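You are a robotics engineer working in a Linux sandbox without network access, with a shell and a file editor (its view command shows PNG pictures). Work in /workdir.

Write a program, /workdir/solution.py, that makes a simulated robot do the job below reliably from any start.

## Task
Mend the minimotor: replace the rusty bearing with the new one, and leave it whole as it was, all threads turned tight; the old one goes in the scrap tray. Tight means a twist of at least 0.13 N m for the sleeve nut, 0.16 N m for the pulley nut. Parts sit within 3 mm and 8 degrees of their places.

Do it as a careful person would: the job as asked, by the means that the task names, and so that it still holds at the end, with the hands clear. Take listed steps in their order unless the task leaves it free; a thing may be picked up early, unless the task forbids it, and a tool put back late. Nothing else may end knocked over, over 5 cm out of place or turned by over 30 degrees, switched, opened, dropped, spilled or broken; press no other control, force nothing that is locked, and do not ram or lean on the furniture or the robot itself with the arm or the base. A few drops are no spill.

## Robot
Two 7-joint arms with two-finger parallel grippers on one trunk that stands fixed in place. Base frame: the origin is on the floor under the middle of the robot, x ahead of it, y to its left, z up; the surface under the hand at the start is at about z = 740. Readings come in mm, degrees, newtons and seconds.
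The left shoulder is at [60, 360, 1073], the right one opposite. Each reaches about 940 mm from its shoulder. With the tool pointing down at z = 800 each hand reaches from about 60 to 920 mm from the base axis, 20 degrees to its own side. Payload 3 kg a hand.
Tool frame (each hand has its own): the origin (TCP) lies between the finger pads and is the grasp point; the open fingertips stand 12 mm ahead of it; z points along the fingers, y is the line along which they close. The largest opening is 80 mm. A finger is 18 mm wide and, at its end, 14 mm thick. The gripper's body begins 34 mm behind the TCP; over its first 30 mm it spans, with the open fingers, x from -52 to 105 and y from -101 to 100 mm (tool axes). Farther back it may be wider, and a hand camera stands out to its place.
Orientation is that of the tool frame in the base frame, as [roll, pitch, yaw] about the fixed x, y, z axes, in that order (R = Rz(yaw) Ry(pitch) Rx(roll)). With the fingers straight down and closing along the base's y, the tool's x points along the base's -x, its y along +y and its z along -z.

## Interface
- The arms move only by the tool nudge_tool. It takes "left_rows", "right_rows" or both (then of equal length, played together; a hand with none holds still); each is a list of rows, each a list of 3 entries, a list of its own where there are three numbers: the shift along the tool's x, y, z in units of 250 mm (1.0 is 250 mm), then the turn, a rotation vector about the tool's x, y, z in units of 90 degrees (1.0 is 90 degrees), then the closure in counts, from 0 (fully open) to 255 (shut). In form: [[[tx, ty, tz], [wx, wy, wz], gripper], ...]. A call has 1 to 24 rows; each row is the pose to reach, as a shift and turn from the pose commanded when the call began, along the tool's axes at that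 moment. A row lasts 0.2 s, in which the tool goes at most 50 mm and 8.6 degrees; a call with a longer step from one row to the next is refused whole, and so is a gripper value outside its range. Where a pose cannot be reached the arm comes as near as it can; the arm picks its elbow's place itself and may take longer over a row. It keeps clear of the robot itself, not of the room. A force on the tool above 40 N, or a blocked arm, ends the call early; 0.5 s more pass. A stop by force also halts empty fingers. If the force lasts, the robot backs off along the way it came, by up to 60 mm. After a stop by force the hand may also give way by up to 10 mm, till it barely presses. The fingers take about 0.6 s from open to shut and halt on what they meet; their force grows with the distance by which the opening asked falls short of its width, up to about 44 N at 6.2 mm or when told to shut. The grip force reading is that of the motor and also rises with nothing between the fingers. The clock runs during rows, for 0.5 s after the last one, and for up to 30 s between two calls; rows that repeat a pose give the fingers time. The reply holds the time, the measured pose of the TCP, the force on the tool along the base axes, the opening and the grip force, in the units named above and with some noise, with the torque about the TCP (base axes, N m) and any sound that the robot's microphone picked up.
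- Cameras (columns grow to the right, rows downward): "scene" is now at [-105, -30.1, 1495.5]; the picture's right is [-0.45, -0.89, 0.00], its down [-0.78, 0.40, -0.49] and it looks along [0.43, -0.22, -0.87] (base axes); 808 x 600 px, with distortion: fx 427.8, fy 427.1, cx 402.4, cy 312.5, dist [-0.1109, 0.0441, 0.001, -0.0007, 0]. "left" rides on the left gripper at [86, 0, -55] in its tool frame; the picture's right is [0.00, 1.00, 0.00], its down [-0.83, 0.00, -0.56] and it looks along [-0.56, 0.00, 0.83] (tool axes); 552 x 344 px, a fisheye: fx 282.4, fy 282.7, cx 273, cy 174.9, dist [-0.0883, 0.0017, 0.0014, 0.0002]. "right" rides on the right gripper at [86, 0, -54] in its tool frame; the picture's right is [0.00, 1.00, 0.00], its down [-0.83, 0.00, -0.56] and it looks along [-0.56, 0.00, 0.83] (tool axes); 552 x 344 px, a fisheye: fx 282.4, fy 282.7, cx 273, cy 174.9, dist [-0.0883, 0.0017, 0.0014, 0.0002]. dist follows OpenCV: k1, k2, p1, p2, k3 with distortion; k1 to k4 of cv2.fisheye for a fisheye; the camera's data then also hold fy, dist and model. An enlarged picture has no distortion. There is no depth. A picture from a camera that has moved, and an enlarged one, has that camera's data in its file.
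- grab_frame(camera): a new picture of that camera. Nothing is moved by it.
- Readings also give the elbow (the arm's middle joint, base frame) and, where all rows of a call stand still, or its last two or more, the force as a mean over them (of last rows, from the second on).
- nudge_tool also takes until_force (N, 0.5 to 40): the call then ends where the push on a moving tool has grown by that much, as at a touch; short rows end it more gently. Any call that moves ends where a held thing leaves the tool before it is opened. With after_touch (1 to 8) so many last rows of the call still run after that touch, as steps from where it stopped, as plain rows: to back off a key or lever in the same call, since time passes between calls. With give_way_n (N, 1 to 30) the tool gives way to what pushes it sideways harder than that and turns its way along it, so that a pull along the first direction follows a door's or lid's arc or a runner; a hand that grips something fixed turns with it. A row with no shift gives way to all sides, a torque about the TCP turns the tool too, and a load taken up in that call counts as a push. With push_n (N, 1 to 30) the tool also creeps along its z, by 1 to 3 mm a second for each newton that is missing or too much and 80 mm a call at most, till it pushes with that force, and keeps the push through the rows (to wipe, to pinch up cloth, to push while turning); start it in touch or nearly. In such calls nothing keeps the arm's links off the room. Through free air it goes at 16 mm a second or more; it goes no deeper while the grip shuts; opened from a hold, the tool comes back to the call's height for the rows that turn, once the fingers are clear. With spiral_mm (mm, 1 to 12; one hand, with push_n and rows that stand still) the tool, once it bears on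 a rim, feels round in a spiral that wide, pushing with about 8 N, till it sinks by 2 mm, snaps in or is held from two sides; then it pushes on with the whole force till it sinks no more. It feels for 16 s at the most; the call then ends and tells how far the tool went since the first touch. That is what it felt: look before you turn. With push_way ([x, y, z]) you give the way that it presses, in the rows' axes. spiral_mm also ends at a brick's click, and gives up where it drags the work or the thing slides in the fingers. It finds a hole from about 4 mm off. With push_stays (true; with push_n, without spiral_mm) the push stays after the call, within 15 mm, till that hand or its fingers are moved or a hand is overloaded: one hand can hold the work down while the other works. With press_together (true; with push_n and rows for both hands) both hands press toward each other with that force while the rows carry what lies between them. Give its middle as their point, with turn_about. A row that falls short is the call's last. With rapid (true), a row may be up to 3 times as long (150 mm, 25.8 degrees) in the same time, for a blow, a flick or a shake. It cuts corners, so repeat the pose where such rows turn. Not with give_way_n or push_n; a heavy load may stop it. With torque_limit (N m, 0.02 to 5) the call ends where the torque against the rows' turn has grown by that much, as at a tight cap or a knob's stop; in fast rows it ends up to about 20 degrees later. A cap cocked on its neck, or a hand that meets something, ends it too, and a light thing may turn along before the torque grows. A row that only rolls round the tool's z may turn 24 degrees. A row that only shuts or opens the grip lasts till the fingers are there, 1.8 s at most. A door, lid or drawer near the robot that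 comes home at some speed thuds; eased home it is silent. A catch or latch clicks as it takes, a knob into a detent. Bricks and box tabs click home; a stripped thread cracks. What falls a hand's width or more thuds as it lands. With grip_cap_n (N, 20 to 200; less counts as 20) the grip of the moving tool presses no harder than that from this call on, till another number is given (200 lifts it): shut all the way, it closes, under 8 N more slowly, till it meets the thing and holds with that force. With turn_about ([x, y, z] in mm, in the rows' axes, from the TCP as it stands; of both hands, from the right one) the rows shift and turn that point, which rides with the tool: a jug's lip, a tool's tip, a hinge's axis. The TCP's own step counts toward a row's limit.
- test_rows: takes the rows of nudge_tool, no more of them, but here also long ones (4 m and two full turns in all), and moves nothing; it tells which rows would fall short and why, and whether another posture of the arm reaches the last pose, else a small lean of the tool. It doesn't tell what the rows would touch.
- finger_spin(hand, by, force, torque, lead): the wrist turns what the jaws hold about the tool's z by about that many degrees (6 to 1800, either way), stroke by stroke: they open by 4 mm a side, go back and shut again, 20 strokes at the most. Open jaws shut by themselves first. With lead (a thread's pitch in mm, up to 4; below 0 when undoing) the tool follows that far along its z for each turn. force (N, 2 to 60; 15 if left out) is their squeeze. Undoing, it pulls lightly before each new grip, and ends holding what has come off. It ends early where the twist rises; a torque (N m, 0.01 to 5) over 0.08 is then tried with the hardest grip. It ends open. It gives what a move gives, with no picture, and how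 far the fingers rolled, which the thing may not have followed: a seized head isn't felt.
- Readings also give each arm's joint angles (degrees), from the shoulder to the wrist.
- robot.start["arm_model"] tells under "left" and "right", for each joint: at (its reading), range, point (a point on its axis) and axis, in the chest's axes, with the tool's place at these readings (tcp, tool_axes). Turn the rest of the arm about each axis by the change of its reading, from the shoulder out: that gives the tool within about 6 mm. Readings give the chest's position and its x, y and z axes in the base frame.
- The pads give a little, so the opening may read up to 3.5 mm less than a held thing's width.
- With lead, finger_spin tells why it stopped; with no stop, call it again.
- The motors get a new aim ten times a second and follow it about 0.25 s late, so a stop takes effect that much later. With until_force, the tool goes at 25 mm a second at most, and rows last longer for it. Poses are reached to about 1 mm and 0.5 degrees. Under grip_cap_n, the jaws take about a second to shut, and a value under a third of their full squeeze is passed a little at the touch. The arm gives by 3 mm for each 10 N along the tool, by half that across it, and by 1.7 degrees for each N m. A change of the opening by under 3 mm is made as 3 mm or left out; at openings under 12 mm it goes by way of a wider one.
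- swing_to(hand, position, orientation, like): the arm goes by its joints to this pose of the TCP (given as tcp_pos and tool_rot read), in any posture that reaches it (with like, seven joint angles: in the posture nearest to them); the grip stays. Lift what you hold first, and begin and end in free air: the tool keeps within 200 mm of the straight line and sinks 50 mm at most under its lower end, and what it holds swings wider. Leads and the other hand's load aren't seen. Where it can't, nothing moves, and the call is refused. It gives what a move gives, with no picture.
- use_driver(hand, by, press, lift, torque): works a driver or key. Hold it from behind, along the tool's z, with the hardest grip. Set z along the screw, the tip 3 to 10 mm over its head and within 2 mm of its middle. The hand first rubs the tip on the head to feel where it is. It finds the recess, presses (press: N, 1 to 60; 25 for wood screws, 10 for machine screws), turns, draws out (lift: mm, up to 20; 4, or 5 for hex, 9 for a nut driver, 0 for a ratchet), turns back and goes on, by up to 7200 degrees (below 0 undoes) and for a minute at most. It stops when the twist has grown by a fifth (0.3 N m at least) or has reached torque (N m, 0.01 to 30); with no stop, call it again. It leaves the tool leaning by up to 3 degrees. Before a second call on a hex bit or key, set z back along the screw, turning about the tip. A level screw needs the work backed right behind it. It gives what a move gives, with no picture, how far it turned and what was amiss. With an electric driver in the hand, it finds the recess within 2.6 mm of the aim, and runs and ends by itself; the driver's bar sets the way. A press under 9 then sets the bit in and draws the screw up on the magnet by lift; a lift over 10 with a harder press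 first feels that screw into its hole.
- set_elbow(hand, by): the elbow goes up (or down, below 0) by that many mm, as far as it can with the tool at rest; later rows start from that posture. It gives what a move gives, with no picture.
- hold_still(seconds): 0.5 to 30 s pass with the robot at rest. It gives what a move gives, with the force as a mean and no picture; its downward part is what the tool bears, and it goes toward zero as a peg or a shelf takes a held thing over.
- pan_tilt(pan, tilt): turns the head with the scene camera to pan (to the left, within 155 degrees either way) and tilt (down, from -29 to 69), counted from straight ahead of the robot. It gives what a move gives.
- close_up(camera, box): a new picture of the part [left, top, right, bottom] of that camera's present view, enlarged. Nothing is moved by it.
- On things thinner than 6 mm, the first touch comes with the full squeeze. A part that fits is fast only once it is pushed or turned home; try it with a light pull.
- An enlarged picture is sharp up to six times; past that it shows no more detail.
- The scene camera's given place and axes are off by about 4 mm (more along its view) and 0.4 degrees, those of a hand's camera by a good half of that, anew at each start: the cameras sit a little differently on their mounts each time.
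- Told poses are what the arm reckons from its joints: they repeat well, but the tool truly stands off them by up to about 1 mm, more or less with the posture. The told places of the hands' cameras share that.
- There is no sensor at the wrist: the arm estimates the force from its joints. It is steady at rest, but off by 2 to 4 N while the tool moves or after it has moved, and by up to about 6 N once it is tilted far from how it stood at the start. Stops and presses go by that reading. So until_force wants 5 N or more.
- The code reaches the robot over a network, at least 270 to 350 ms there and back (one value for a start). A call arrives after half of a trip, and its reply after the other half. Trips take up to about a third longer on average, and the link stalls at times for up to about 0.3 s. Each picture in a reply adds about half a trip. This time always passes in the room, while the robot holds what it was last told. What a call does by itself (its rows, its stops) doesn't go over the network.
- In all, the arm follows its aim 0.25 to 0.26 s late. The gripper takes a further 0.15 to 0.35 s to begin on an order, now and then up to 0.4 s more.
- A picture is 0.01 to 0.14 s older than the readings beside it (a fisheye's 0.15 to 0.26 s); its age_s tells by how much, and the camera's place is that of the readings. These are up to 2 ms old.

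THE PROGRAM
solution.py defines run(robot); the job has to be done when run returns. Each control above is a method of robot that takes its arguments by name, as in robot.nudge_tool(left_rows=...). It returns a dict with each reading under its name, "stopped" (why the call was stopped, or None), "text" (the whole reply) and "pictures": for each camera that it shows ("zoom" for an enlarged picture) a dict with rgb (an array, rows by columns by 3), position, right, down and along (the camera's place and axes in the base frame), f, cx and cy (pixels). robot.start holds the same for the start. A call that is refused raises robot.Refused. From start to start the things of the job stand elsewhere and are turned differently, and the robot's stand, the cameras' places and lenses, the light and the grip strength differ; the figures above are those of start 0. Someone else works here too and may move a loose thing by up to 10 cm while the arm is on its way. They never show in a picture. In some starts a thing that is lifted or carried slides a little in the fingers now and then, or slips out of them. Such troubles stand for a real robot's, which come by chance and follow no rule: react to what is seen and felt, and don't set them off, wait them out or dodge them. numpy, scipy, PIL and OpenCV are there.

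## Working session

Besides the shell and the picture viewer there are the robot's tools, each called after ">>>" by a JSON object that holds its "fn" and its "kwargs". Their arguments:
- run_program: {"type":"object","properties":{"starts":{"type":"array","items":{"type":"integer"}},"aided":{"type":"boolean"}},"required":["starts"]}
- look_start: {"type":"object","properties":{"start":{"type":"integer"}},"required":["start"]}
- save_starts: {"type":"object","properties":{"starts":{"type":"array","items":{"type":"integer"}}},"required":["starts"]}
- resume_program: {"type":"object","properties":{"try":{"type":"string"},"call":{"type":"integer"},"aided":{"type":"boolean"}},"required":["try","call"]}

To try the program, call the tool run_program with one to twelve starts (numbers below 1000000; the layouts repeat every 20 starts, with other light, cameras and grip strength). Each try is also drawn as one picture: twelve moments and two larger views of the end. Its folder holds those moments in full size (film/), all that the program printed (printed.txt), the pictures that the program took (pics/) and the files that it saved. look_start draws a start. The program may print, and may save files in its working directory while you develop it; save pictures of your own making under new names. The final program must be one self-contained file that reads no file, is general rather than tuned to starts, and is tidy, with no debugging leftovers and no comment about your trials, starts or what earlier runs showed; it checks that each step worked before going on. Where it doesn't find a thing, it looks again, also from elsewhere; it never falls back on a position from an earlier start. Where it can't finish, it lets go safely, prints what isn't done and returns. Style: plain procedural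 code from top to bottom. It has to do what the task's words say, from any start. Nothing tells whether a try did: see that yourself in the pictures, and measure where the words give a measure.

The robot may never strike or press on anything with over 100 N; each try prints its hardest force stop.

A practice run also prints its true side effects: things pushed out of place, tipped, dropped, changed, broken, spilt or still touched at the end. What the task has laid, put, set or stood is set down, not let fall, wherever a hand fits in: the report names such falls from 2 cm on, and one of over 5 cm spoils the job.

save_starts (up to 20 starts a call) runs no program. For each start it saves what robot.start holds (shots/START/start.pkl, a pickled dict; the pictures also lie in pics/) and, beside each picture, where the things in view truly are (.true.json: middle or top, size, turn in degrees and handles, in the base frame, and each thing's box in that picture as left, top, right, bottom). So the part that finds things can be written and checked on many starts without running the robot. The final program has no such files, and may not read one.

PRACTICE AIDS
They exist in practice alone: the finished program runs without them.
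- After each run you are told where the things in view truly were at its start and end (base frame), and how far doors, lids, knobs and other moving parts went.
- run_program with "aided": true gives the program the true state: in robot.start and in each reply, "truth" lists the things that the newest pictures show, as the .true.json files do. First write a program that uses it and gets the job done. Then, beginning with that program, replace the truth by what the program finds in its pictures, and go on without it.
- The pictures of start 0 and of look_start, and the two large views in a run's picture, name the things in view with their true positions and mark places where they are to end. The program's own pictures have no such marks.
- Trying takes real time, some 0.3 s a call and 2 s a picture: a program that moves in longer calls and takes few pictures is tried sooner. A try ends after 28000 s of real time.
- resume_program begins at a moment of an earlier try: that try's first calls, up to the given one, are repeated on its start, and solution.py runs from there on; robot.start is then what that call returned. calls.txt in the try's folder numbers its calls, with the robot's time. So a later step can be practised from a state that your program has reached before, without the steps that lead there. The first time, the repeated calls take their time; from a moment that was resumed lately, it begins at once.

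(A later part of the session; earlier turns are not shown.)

```bash
cd /workdir; ls; wc -l dev/main.py
```

```text
dev
pics
runs
shots
solution.py
start0
view
1079 dev/main.py
```

```bash
cd /workdir; sed -n 1,520p dev/main.py
```

```text
"""Mend the minimotor: strip it, swap the rusty bearing for the new one and build it up again.

The left hand takes the motor apart and parks the parts on the board; the right hand changes the
bearing. Lengths are in mm, angles in degrees. A hand's pose is [x, y, z, yaw, lean]; a thing's
pose is [x, y, z] of the middle of its foot, its turn, and its tilts about the base's x and y.
"""
import cv2
import numpy as np
from scipy.optimize import least_squares
from scipy.spatial.transform import Rotation

# ---------------------------------------------------------------- the kit's dimensions

BOARD_THICKNESS = 17
BOARD_TOP = 740.0 + BOARD_THICKNESS
BOARD_SIZE = (270, 660)
BOARD_TO_MOTOR = 10               # the motor's axis lies so far beyond the board's middle
TRAY_SIZE = (100, 120)
TRAY_RIM, TRAY_FLOOR = 22, 4      # heights from here on count from the board's top
SHAFT_TOP, STUD_TOP, STUD_RADIUS = 179, 128, 45
TRAVEL = BOARD_TOP + 230          # at this height the fingers clear the motor
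LEAN = 42                         # keeps the palm off the shaft when gripping low on it

# Profiles as (radius, height), round the section from the bore's foot.
NUT = [(4.3, 0), (7, 0), (7, 3.5), (13.8, 3.5), (13.8, 14.5), (4.6, 14.5), (4.3, 14.2)]
PULLEY = [(6.6, 0), (28.1, 0), (28.1, 1.4), (20, 7), (28.1, 12.6), (28.1, 14.1), (14, 14.1), (14, 23.1),
          (13.5, 23.8), (6.6, 23.8)]
COLLAR = [(6.6, 0), (12.1, 0), (12.1, 11.6), (11.8, 12), (7.5, 12), (6.6, 11.1)]
SLEEVE = [(2.8, 0), (5.9, 0), (5.9, 19.9), (9.8, 19.9), (9.8, 32), (3.15, 32), (2.8, 31.6)]
SHIELD = [(9.2, 27), (21, 27), (21, 0), (25, 0), (25, 6), (55.4, 6), (55.4, 12.2), (54.6, 14), (25.1, 14),
          (25.1, 30.4), (24.1, 32), (9.2, 32)]
BEARING = [(8.75, 1), (9.7, 0), (20, 0), (20, 12), (16.6, 12), (12.2, 12), (9.7, 12), (8.7, 11.4)]
VENTS = [(39.05 * np.cos(a), 39.05 * np.sin(a), 4.3)
         for a in np.radians([-54, -27, 0, 27, 54, 126, 153, 180, 207, 234])]
STUD_HOLES = [(0, STUD_RADIUS, 3.3), (0, -STUD_RADIUS, 3.3)]


def make_parts():
    """The parts in the order in which they come off.

    home: the foot's place on the motor; mouth: the foot's height where it first meets a close fit;
    park: its place on the board, on a peg (radius, height) if there is one; hold: the TCP's
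    height over the foot; width: what the jaws read; yaw, lean: how the hand stands to it.
    """
    sleeve = dict(shape=SLEEVE, mouth=STUD_TOP, peg=(2.2, 12), hold=35.5, width=18.7, opening=29,
                  yaw=-30, pitch=0.8, thread=5, stroke=120)
    bearing = dict(shape=BEARING, home=(0, 0, 108), mouth=130, hold=17, width=39, opening=52,
                   yaw=-60, lean=LEAN, hand="right")
    parts = {
        "pulley nut": dict(shape=NUT, home=(0, 0, 167), mouth=SHAFT_TOP, park=(-98, 240), peg=(3.6, 9),
                           hold=14, width=26.7, opening=37, yaw=30, pitch=1.25, thread=8, stroke=240),
        "pulley": dict(shape=PULLEY, home=(0, 0, 142), mouth=167, park=(-20, 280), hold=28, width=27.5,
                       opening=38, yaw=0, marked=True),
        "collar": dict(shape=COLLAR, home=(0, 0, 130), mouth=167, park=(60, 280), peg=(5.6, 9),
                       hold=17.5, width=23, opening=34, yaw=-90),
        "left sleeve nut": dict(sleeve, home=(0, STUD_RADIUS, 112), park=(-92, 182)),
        "right sleeve nut": dict(sleeve, home=(0, -STUD_RADIUS, 112), park=(-92, 130)),
        "end shield": dict(shape=SHIELD, holes=VENTS + STUD_HOLES, home=(0, 0, 98), mouth=152,
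                           park=(30, 165), hold=31.5, width=49.6, opening=62, yaw=60, lean=LEAN),
        "rusty bearing": dict(bearing),
        "new bearing": dict(bearing, blue=True),
    }
    return {name: {"name": name, "hand": "left", "lean": 0, "at": None, **part} for name, part in parts.items()}


class Trouble(Exception):
    """A step didn't work."""


class Dropped(Trouble):
    """What was held has left the fingers."""


# ---------------------------------------------------------------- geometry

def about(axis, angle):
    return Rotation.from_rotvec(np.multiply(axis, angle), degrees=True).as_matrix()


def turned(angle):
    return about([0, 0, 1], angle)


def tool_axes(pose):
    """Fingers down; at yaw 0 the camera is on the robot's side, and a lean brings it on top."""
    return turned(pose[3]) @ about([0, 1, 0], pose[4]) @ np.diag([-1.0, 1.0, -1.0])


def thing_axes(pose):
    return about([pose[4], pose[5], 0], 1) @ turned(pose[3])


def thing_pose(foot, axes):
    x, y, z = axes[:, 2]
    tilt = np.array([-y, x, 0]) * np.degrees(np.arctan2(np.hypot(x, y), z)) / (np.hypot(x, y) + 1e-12)
    level = about(tilt, -1) @ axes
    return np.r_[foot, np.degrees(np.arctan2(level[1, 0], level[0, 0])), tilt[:2]]


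def upright(x, y, z, turn=0.0):
    return np.array([x, y, z, turn, 0, 0], float)


def wrapped(angle, period=360):
    return (angle + period / 2) % period - period / 2


def shifted(pose, by):
    return np.r_[pose[:3] + by, pose[3:]]


def raised(pose, by):
    return shifted(pose, [0, 0, by])


def at_height(pose, z):
    return raised(pose, z - pose[2])


def apart(pose, other):
    return np.linalg.norm(pose[:2] - other[:2])


def spot(frame, x, y, z=0.0):
    """The pose of a place given in the axes of the motor, the board or the tray."""
    return shifted(frame, turned(frame[3]) @ [x, y, z])


def seen_from(frame, points):
    return (points - frame[:3]) @ turned(frame[3])


def grid(reach, step, first=(1, 0, 0), second=(0, 1, 0)):
    line = np.arange(-reach, reach + step / 2, step)
    return line[:, None, None] * np.array(first) + line[None, :, None] * np.array(second)


# ---------------------------------------------------------------- moving a hand

def make_hand(robot, name, side):
    hand = dict(name=name, side=side, opening=80, holds=None, lens=np.zeros(6),
                shoulder=np.array(robot.start["arm_model"][name]["point"][0]))
    take_readings(hand, robot.start)
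    hand["aim"] = hand["tcp"], hand["axes"]
    camera = as_picture(robot.start["pictures"][name])
    hand["mount"] = dict(camera, position=(camera["position"] - hand["tcp"]) @ hand["axes"],
                         axes=hand["axes"].T @ camera["axes"])
    return hand


def take_readings(hand, reply):
    name = hand["name"]
    hand.update(tcp=np.array(reply[name + "_tcp_pos"], float), width=reply[name + "_width"],
                axes=Rotation.from_euler("xyz", reply[name + "_tool_rot"], degrees=True).as_matrix(),
                squeeze=reply[name + "_grip_force"], wrist=reply[name + "_joint angles"][6])


def azimuth(hand, place):
    x, y = place[:2] - hand["shoulder"][:2]
    return np.degrees(np.arctan2(y, x))


def pose_of(hand):
    """The commanded pose; the wrist's angle tells which way round the yaw is wound."""
    tcp, axes = hand["aim"]
    wound = azimuth(hand, tcp) + hand["side"] * hand["wrist"]
    yaw = wound + wrapped(np.degrees(np.arctan2(-axes[0, 1], axes[1, 1])) - wound)
    return np.r_[tcp, yaw, np.degrees(np.arctan2(axes[2, 0], -axes[2, 2]))]


def in_units(hand, rows):
    """Rows of (shift, turn, opening) in mm and degrees as the robot takes them."""
    return {hand["name"] + "_rows": [
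        [[float(s) / 250 for s in shift], [float(t) / 90 for t in turn], int(round(255 * (1 - opening / 80)))]
        for shift, turn, opening in rows]}


def play(robot, hand, rows, **options):
    """Run rows and keep track of the commanded pose, from which the next rows will count."""
    reply = robot.nudge_tool(**in_units(hand, rows), **options)
    take_readings(hand, reply)
    shift, turn, hand["opening"] = rows[-1]
    tcp, axes = hand["aim"]
    tcp, axes = tcp + axes @ shift, axes @ about(turn, 1)
    off = np.r_[hand["tcp"] - tcp, Rotation.from_matrix(hand["axes"] @ axes.T).as_rotvec(degrees=True)]
    if "spiral_mm" not in options:
        off = np.where(np.abs(off) > 1, off, 0.5 * off)
    hand["aim"] = tcp + off[:3], about(off[3:], 1) @ axes
    if hand["holds"] and not grips(hand, hand["holds"]):
        part, hand["holds"] = hand["holds"], None
        raise Dropped(f"the {part['name']} slipped out")
    return reply


def grips(hand, part):
    return hand["squeeze"] > 10 and abs(hand["width"] - part["width"]) < 2.5


def still(hand, count):
    return [(np.zeros(3), np.zeros(3), hand["opening"])] * count


def line_to(start, goal, step, turn_step=8):
    count = max(np.linalg.norm(goal[:3] - start[:3]) / step, np.linalg.norm(goal[3:] - start[3:]) / turn_step)
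    return list(np.linspace(start, goal, int(count) + 2)[1:])


def rows_for(hand, poses):
    tcp, axes = hand["aim"]
    return [((pose[:3] - tcp) @ axes, Rotation.from_matrix(axes.T @ tool_axes(pose)).as_rotvec(degrees=True),
             hand["opening"]) for pose in poses]


def slide(robot, hand, goal, step, **options):
    """Go straight towards a pose; tells whether that ended early, as at a touch."""
    while True:
        poses = line_to(pose_of(hand), goal, step)
        if play(robot, hand, rows_for(hand, (poses + [goal])[:20]), **options)["stopped"]:
            return True
        if len(poses) <= 20:
            return False


def move(robot, hand, goal, step=35):
    """Go straight to a pose through free air."""
    for _ in range(3):
        if slide(robot, hand, goal, step):
            raise Trouble(f"the {hand['name']} hand was stopped on its way")
        if np.linalg.norm(hand["tcp"] - goal[:3]) < 3:
            return
    raise Trouble(f"the {hand['name']} hand doesn't reach {np.round(goal[:3])}")


def route(hand, goal):
    """Up, across and down; what is held goes no higher than it must to clear the shaft."""
    start, level = pose_of(hand), TRAVEL
    if apart(goal, start) < 10 and np.abs(goal[3:] - start[3:]).max() < 10:
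        return [goal]
    if hand["holds"]:
        level = BOARD_TOP + SHAFT_TOP + 8 + max(16, start[2] - held_pose(hand)[2])
    rise = [at_height(start, level)] if start[2] < level - 2 else []
    return rise + ([at_height(goal, level), goal] if goal[2] < level else [goal])


def travel(robot, hand, goal):
    for pose in route(hand, goal):
        move(robot, hand, pose, 20 if hand["holds"] else 35)


def reaches(robot, hand, goal):
    poses = [pose_of(hand)]
    for corner in route(hand, goal):
        poses += line_to(poses[-1], corner, 1000, 45)
    return "fall short" not in robot.test_rows(**in_units(hand, rows_for(hand, poses[1:])))["text"]


def set_jaws(robot, hand, opening):
    if opening:
        hand["holds"] = None
    if opening != hand["opening"]:
        play(robot, hand, [(np.zeros(3), np.zeros(3), opening)])


def stand_by(robot, job, hand):
    """Wait above the board's end, out of the other hand's way and away from the wall."""
    travel(robot, hand, np.array([430, job["board"][1] + 330 * hand["side"], TRAVEL + 130, 0, 0]))


def note_grip(hand, pose):
    hand["grip"] = (pose[:3] - hand["tcp"]) @ hand["axes"], hand["axes"].T @ thing_axes(pose)


def held_pose(hand):
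    foot, axes = hand["grip"]
    return thing_pose(hand["tcp"] + hand["axes"] @ foot, hand["axes"] @ axes)


def pose_for(hand, place, yaw=None, tip=0):
    """The hand's pose that brings the held part to a place, upright or tipped; with a yaw, its turn is free."""
    foot, axes = hand["grip"]
    pose = np.array([0, 0, 0, 0, np.degrees(np.arctan2(axes[0, 2], -axes[2, 2])) + tip])
    if yaw is None:
        yaw = pose_of(hand)[3]
        yaw += wrapped(place[3] - thing_pose(foot, tool_axes(pose) @ axes)[3] - yaw)
    pose[3] = yaw
    return shifted(pose, place[:3] - tool_axes(pose) @ foot)


# ---------------------------------------------------------------- keeping the hand clear

def hand_points(pose, opening):
    """Points that fill the fingers, palm, cable box, camera and wrist."""
    inner = opening / 2
    boxes = [(-20, 20, -101, 101, -60, -34), (-32, 32, -101, 101, -100, -60), (-52, -30, -25, 25, -84, -44),
             (66, 105, -20, 20, -75, -34), (-55, 55, -55, 55, -260, -100)]
    for s in (1, -1):
        boxes += [(-9, 9, s * inner, s * (inner + 15), -8, 12), (-9, 9, s * inner, s * (inner + 26), -34, -8)]
    points = [np.mgrid[a:b:9j, c:d:15j, e:f:9j].reshape(3, -1).T for a, b, c, d, e, f in boxes]
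    return np.concatenate(points) @ tool_axes(pose).T + pose[:3]


def obstacles(job, skipped):
    """What stands on the board, as (pose, half length, half width, corner radius, height)."""
    board, tray = job["board"], job["tray"]
    things = [(board, 0, 0, 57, 106), (board, 0, 0, 9, SHAFT_TOP), (board, 0, STUD_RADIUS, 3, STUD_TOP),
              (board, 58, 58, 0, 30), (spot(board, 60, 0), 22, 26, 0, 100)]
    x, y = np.divide(TRAY_SIZE, 2) - 1.5
    for s in (1, -1):
        things += [(spot(tray, s * x, 0), 0, y, 1.5, TRAY_RIM), (spot(tray, 0, s * y), x, 0, 1.5, TRAY_RIM)]
    for part in job["parts"].values():
        if "peg" in part:
            things.append((spot(board, *part["park"]), 0, 0, *part["peg"]))
        if part is not skipped and part["at"] is not None:
            things += [(part["at"], 0, 0, r, part["at"][2] + z - BOARD_TOP) for r, z in part["shape"] if r > 9]
    return things


def ground(job, points):
    """The height of the table, the board or the tray's floor under these points."""
    on_board = (np.abs(seen_from(job["board"], points)[..., :2] + [BOARD_TO_MOTOR, 0]) < np.divide(BOARD_SIZE, 2)).all(-1)
    in_tray = (np.abs(seen_from(job["tray"], points)[..., :2]) < np.divide(TRAY_SIZE, 2)).all(-1)
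    return BOARD_TOP + np.where(in_tray, TRAY_FLOOR, np.where(on_board, 0, -BOARD_THICKNESS))


def clearance(job, part, pose):
    """The open hand's least distance from the things on the board and from the leaflet behind it."""
    points = hand_points(pose, part["opening"])
    height = points[:, 2] - BOARD_TOP
    body = np.linalg.norm(points - pose[:3], axis=1) > 60
    gaps = [np.maximum(155 + height / 2 - seen_from(job["board"], points)[:, 0], height - 255).min(),
            (points[:, 2] - ground(job, points))[body].min()]
    for place, length, width, radius, top in obstacles(job, part):
        aside = np.linalg.norm((np.abs(seen_from(place, points))[:, :2] - [length, width]).clip(0), axis=1)
        gaps.append(np.maximum(aside - radius, height - top).min())
    return min(gaps)


def clear_pose(robot, job, part, poses):
    """The first of these poses that has room and is in reach, or None."""
    hand, tight = job[part["hand"]], []
    for pose in poses:
        if abs((pose[3] - azimuth(hand, pose)) * hand["side"] + 45) < 150:
            gap = clearance(job, part, pose)
            if gap >= 6 and reaches(robot, hand, pose):
                return pose
            tight += [(gap, pose)] * bool(2 < gap < 6)
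    return next((pose for _, pose in sorted(tight, key=lambda t: -t[0]) if reaches(robot, hand, pose)), None)


def yaws_near(yaw):
    return yaw + np.array(sorted(range(-270, 271, 15), key=abs))


# ---------------------------------------------------------------- pictures

def as_picture(data, lens=np.zeros(6)):
    axes = np.stack([data["right"], data["down"], data["along"]], 1)
    return corrected(dict(data, position=np.array(data["position"]), axes=axes), lens)


def corrected(picture, lens):
    """The picture with its camera shifted and turned along its own axes."""
    return dict(picture, position=picture["position"] + picture["axes"] @ lens[:3],
                axes=picture["axes"] @ about(lens[3:], 1))


def project(picture, points):
    x, y, z = np.moveaxis((points - picture["position"]) @ picture["axes"], -1, 0)
    k = picture.get("dist")
    if picture.get("model") == "fisheye":
        radius = np.hypot(x, y) + 1e-9
        angle = np.arctan2(radius, z)
        scale = angle * np.polyval([k[3], k[2], k[1], k[0], 1], angle ** 2) / radius
    else:
        z = np.maximum(z, 1e-3)
        scale = 1 / z if k is None else np.polyval([k[4], k[1], k[0], 1], (x * x + y * y) / z ** 2) / z
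    return np.stack([picture["f"] * x * scale + picture["cx"],
                     picture.get("fy", picture["f"]) * y * scale + picture["cy"]], -1)


def sample(image, pixels):
    pixels = pixels.clip(-9, 9999).astype(np.float32)
    return cv2.remap(image, pixels[..., 0], pixels[..., 1], cv2.INTER_LINEAR)


def look(robot, hand, point, radius):
    """An enlarged picture of a ball round a point, from the hand's camera."""
    mount = hand["mount"]
    camera = corrected(dict(mount, position=hand["tcp"] + hand["axes"] @ mount["position"],
                            axes=hand["axes"] @ mount["axes"]), hand["lens"])
    size = np.array(mount["rgb"].shape[1::-1])
    half = int(np.clip(camera["f"] * radius / np.linalg.norm(point[:3] - camera["position"]), 50, size[1] / 2))
    u, v = (int(c) for c in np.clip(project(camera, point[:3]), half, size - half))
    reply = robot.close_up(camera=hand["name"], box=[u - half, v - half, u + half, v + half])
    return as_picture(reply["pictures"]["zoom"], hand["lens"])


def look_wide(robot, hand):
    return as_picture(robot.grab_frame(camera=hand["name"])["pictures"][hand["name"]], hand["lens"])


def paint(picture, low, high, least):
    """1 where the hue lies between low and high, -1 where it is another, 0 where all is grey."""
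    hue, saturation, value = cv2.split(cv2.cvtColor(cv2.blur(picture["rgb"], (3, 3)), cv2.COLOR_RGB2HSV))
    same = ((2.0 * hue - low) % 360 < high - low) & (saturation > least)
    return (np.where(same, 1, -1) * ((saturation > 30) & (value > 35))).astype(np.float32)


def find_oblong(picture, painted, size, middle, reach, turns):
    """The pose of a level oblong of one colour, and how well it fits (1 at best)."""
    step = max(size) / 80
    places = middle[:3] + grid(reach, step)
    plan = sample(painted, project(picture, places))
    cells, best = grid(0.75 * max(size), step), (None, 0)
    for turn in turns:
        out = (np.abs(cells @ turned(turn))[..., :2] - np.divide(size, 2)).max(-1) / step
        kernel = (np.clip(-out, -1, 1) * (np.abs(out) < 8)).astype(np.float32)
        score = cv2.filter2D(plan, -1, kernel / np.abs(kernel).sum(), borderType=cv2.BORDER_CONSTANT)
        if score.max() > best[1]:
            best = upright(*places.reshape(-1, 3)[score.argmax()], turn), score.max()
    return best


# ---------------------------------------------------------------- fitting edge models to pictures

def rim(radius, z, x=0.0, y=0.0):
    """A level circle as edges, each a point and a direction."""
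    angle = np.linspace(0, 2 * np.pi, int(np.clip(5 * radius, 16, 64)), endpoint=False)
    c, s, zero = np.cos(angle), np.sin(angle), 0 * angle
    return np.stack([np.stack([x + radius * c, y + radius * s, zero + z], 1), np.stack([-s, c, zero], 1)], 1)


def vent_rims(z):
    return np.concatenate([rim(r, z, x, y) for x, y, r in VENTS])


def pin(radius, height):
    return dict(shape=[(0, 0), (radius, 0), (radius, height - 1), (radius - 1, height), (0, height)])


def placed(edges, pose):
    return edges @ thing_axes(pose).T + np.stack([pose[:3], np.zeros(3)])


def outline(picture, part, pose):
    """The edges of a turned part that the camera sees, in the part's own axes."""
    shape = np.array(part["shape"], float)
    eye = (picture["position"] - pose[:3]) @ thing_axes(pose)
    edges = [rim(r, z) for r, z in shape if r > 0] + [rim(r, 14, x, y) for x, y, r in part.get("holes", [])]
    distance, bearing = np.hypot(*eye[:2]), np.arctan2(eye[1], eye[0])
    for (r, low), (next_r, high) in zip(shape, shape[1:]):
        if r == next_r and high > low + 2 and distance > r:
            for a in bearing + np.arccos(r / distance) * np.array([-1, 1]):
                edges.append([[[r * np.cos(a), r * np.sin(a), z], [0, 0, 1]] for z in np.arange(low + 0.5, high)])
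    edges = np.concatenate(edges)
    solid = np.zeros((400, 640), np.uint8)
    cv2.fillPoly(solid, [np.round(10 * shape + [0, 10]).astype(np.int32)], 1)
    rays = eye - edges[:, 0]
    rays /= np.linalg.norm(rays, axis=1, keepdims=True)
    sight = edges[:, None, 0] + rays[:, None] * np.arange(0.3, 70, 0.5)[:, None]
    cells = 10 * np.stack([np.hypot(sight[..., 0], sight[..., 1]), sight[..., 2] + 1], -1)
    return edges[~sample(cv2.erode(solid, np.ones((3, 3))), cells).any(1)]


def contrast(picture, pixels, normals, blur):
    """The squared contrast across and along edges that would lie at these pixels."""
    layers = picture.setdefault("layers", {})
    if blur not in layers:
        image = cv2.GaussianBlur(np.log(picture["rgb"].astype(np.float32) + 25), (0, 0), blur) * blur / 8
        gx, gy = cv2.Sobel(image, cv2.CV_32F, 1, 0), cv2.Sobel(image, cv2.CV_32F, 0, 1)
        layers[blur] = np.dstack([(gx * gx).mean(2), (gx * gy).mean(2), (gy * gy).mean(2)])
    xx, xy, yy = np.moveaxis(sample(layers[blur], pixels), -1, 0)
    across = xx * normals[..., 0] ** 2 + 2 * xy * normals[..., 0] * normals[..., 1] + yy * normals[..., 1] ** 2
    return across, xx + yy - across


def pixels_and_normals(picture, points, directions):
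    pixels = project(picture, points)
    along = project(picture, points + 0.05 * directions) - pixels
    return pixels, along[..., ::-1] * [1, -1] / (np.linalg.norm(along, axis=-1, keepdims=True) + 1e-12)


def edge_scores(picture, edges, shifts, blur=2.0):
    """How well the edges lie on the picture's at each shift, from 0 to 1."""
    scores = []
    for chunk in np.array_split(shifts, len(shifts) // 2000 + 1):
        pixels, normals = pixels_and_normals(picture, edges[:, 0] + chunk[:, None], edges[:, 1])
        across, along = contrast(picture, pixels, normals, blur)
        strength = np.sqrt(across + along + 1e-12)
        scores.append(((across - 3 * along).clip(0) / strength / (strength + 0.04)).mean(1))
    return np.concatenate(scores)


def nearest_edges(picture, edges, reach):
    """For each edge, the picture's edge within so many pixels, its normal and a weight."""
    pixels, normals = pixels_and_normals(picture, edges[:, 0], edges[:, 1])
    steps = np.arange(-reach, reach + 0.01, 0.5)
    across, along = contrast(picture, pixels[:, None] + steps[:, None] * normals[:, None], normals[:, None], 1.2)
    strength = np.sqrt((across - 3 * along).clip(0))
    peaks = (strength[:, 1:-1] >= strength[:, :-2]) & (strength[:, 1:-1] > strength[:, 2:])
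    k = (peaks * strength[:, 1:-1] * np.exp(-(steps[1:-1] / reach) ** 2)).argmax(1)
    i = np.arange(len(k))
    before, top, after = strength[i, k], strength[i, k + 1], strength[i, k + 2]
    found = peaks[i, k] & (top > 0.008)
    offsets = steps[k + 1] + found * 0.25 * (before - after) / np.minimum(before - 2 * top + after, -1e-9)
    return pixels + offsets[:, None] * normals, normals, found * top / (top + 0.03)


def adjust(views, values, expected, spread):
    """Robust fit of the values for which views(values) gives (picture, edges) pairs.

    Returns the values and the share of the edges that were met.
    """
    firmness = np.array(spread, float) ** -2
    for reach in (6, 4, 3):
        pixels, normals, weights = map(np.concatenate, zip(*[nearest_edges(p, e, reach) for p, e in views(values)]))
        misses = [((np.concatenate([project(p, e[:, 0]) for p, e in views(values + probe)]) - pixels) * normals).sum(1)
                  for probe in 0.01 * np.eye(len(values) + 1, len(values), -1)]
        miss, slopes = misses[0], (np.array(misses[1:]) - misses[0]).T / 0.01
        change = np.zeros(len(values))
```

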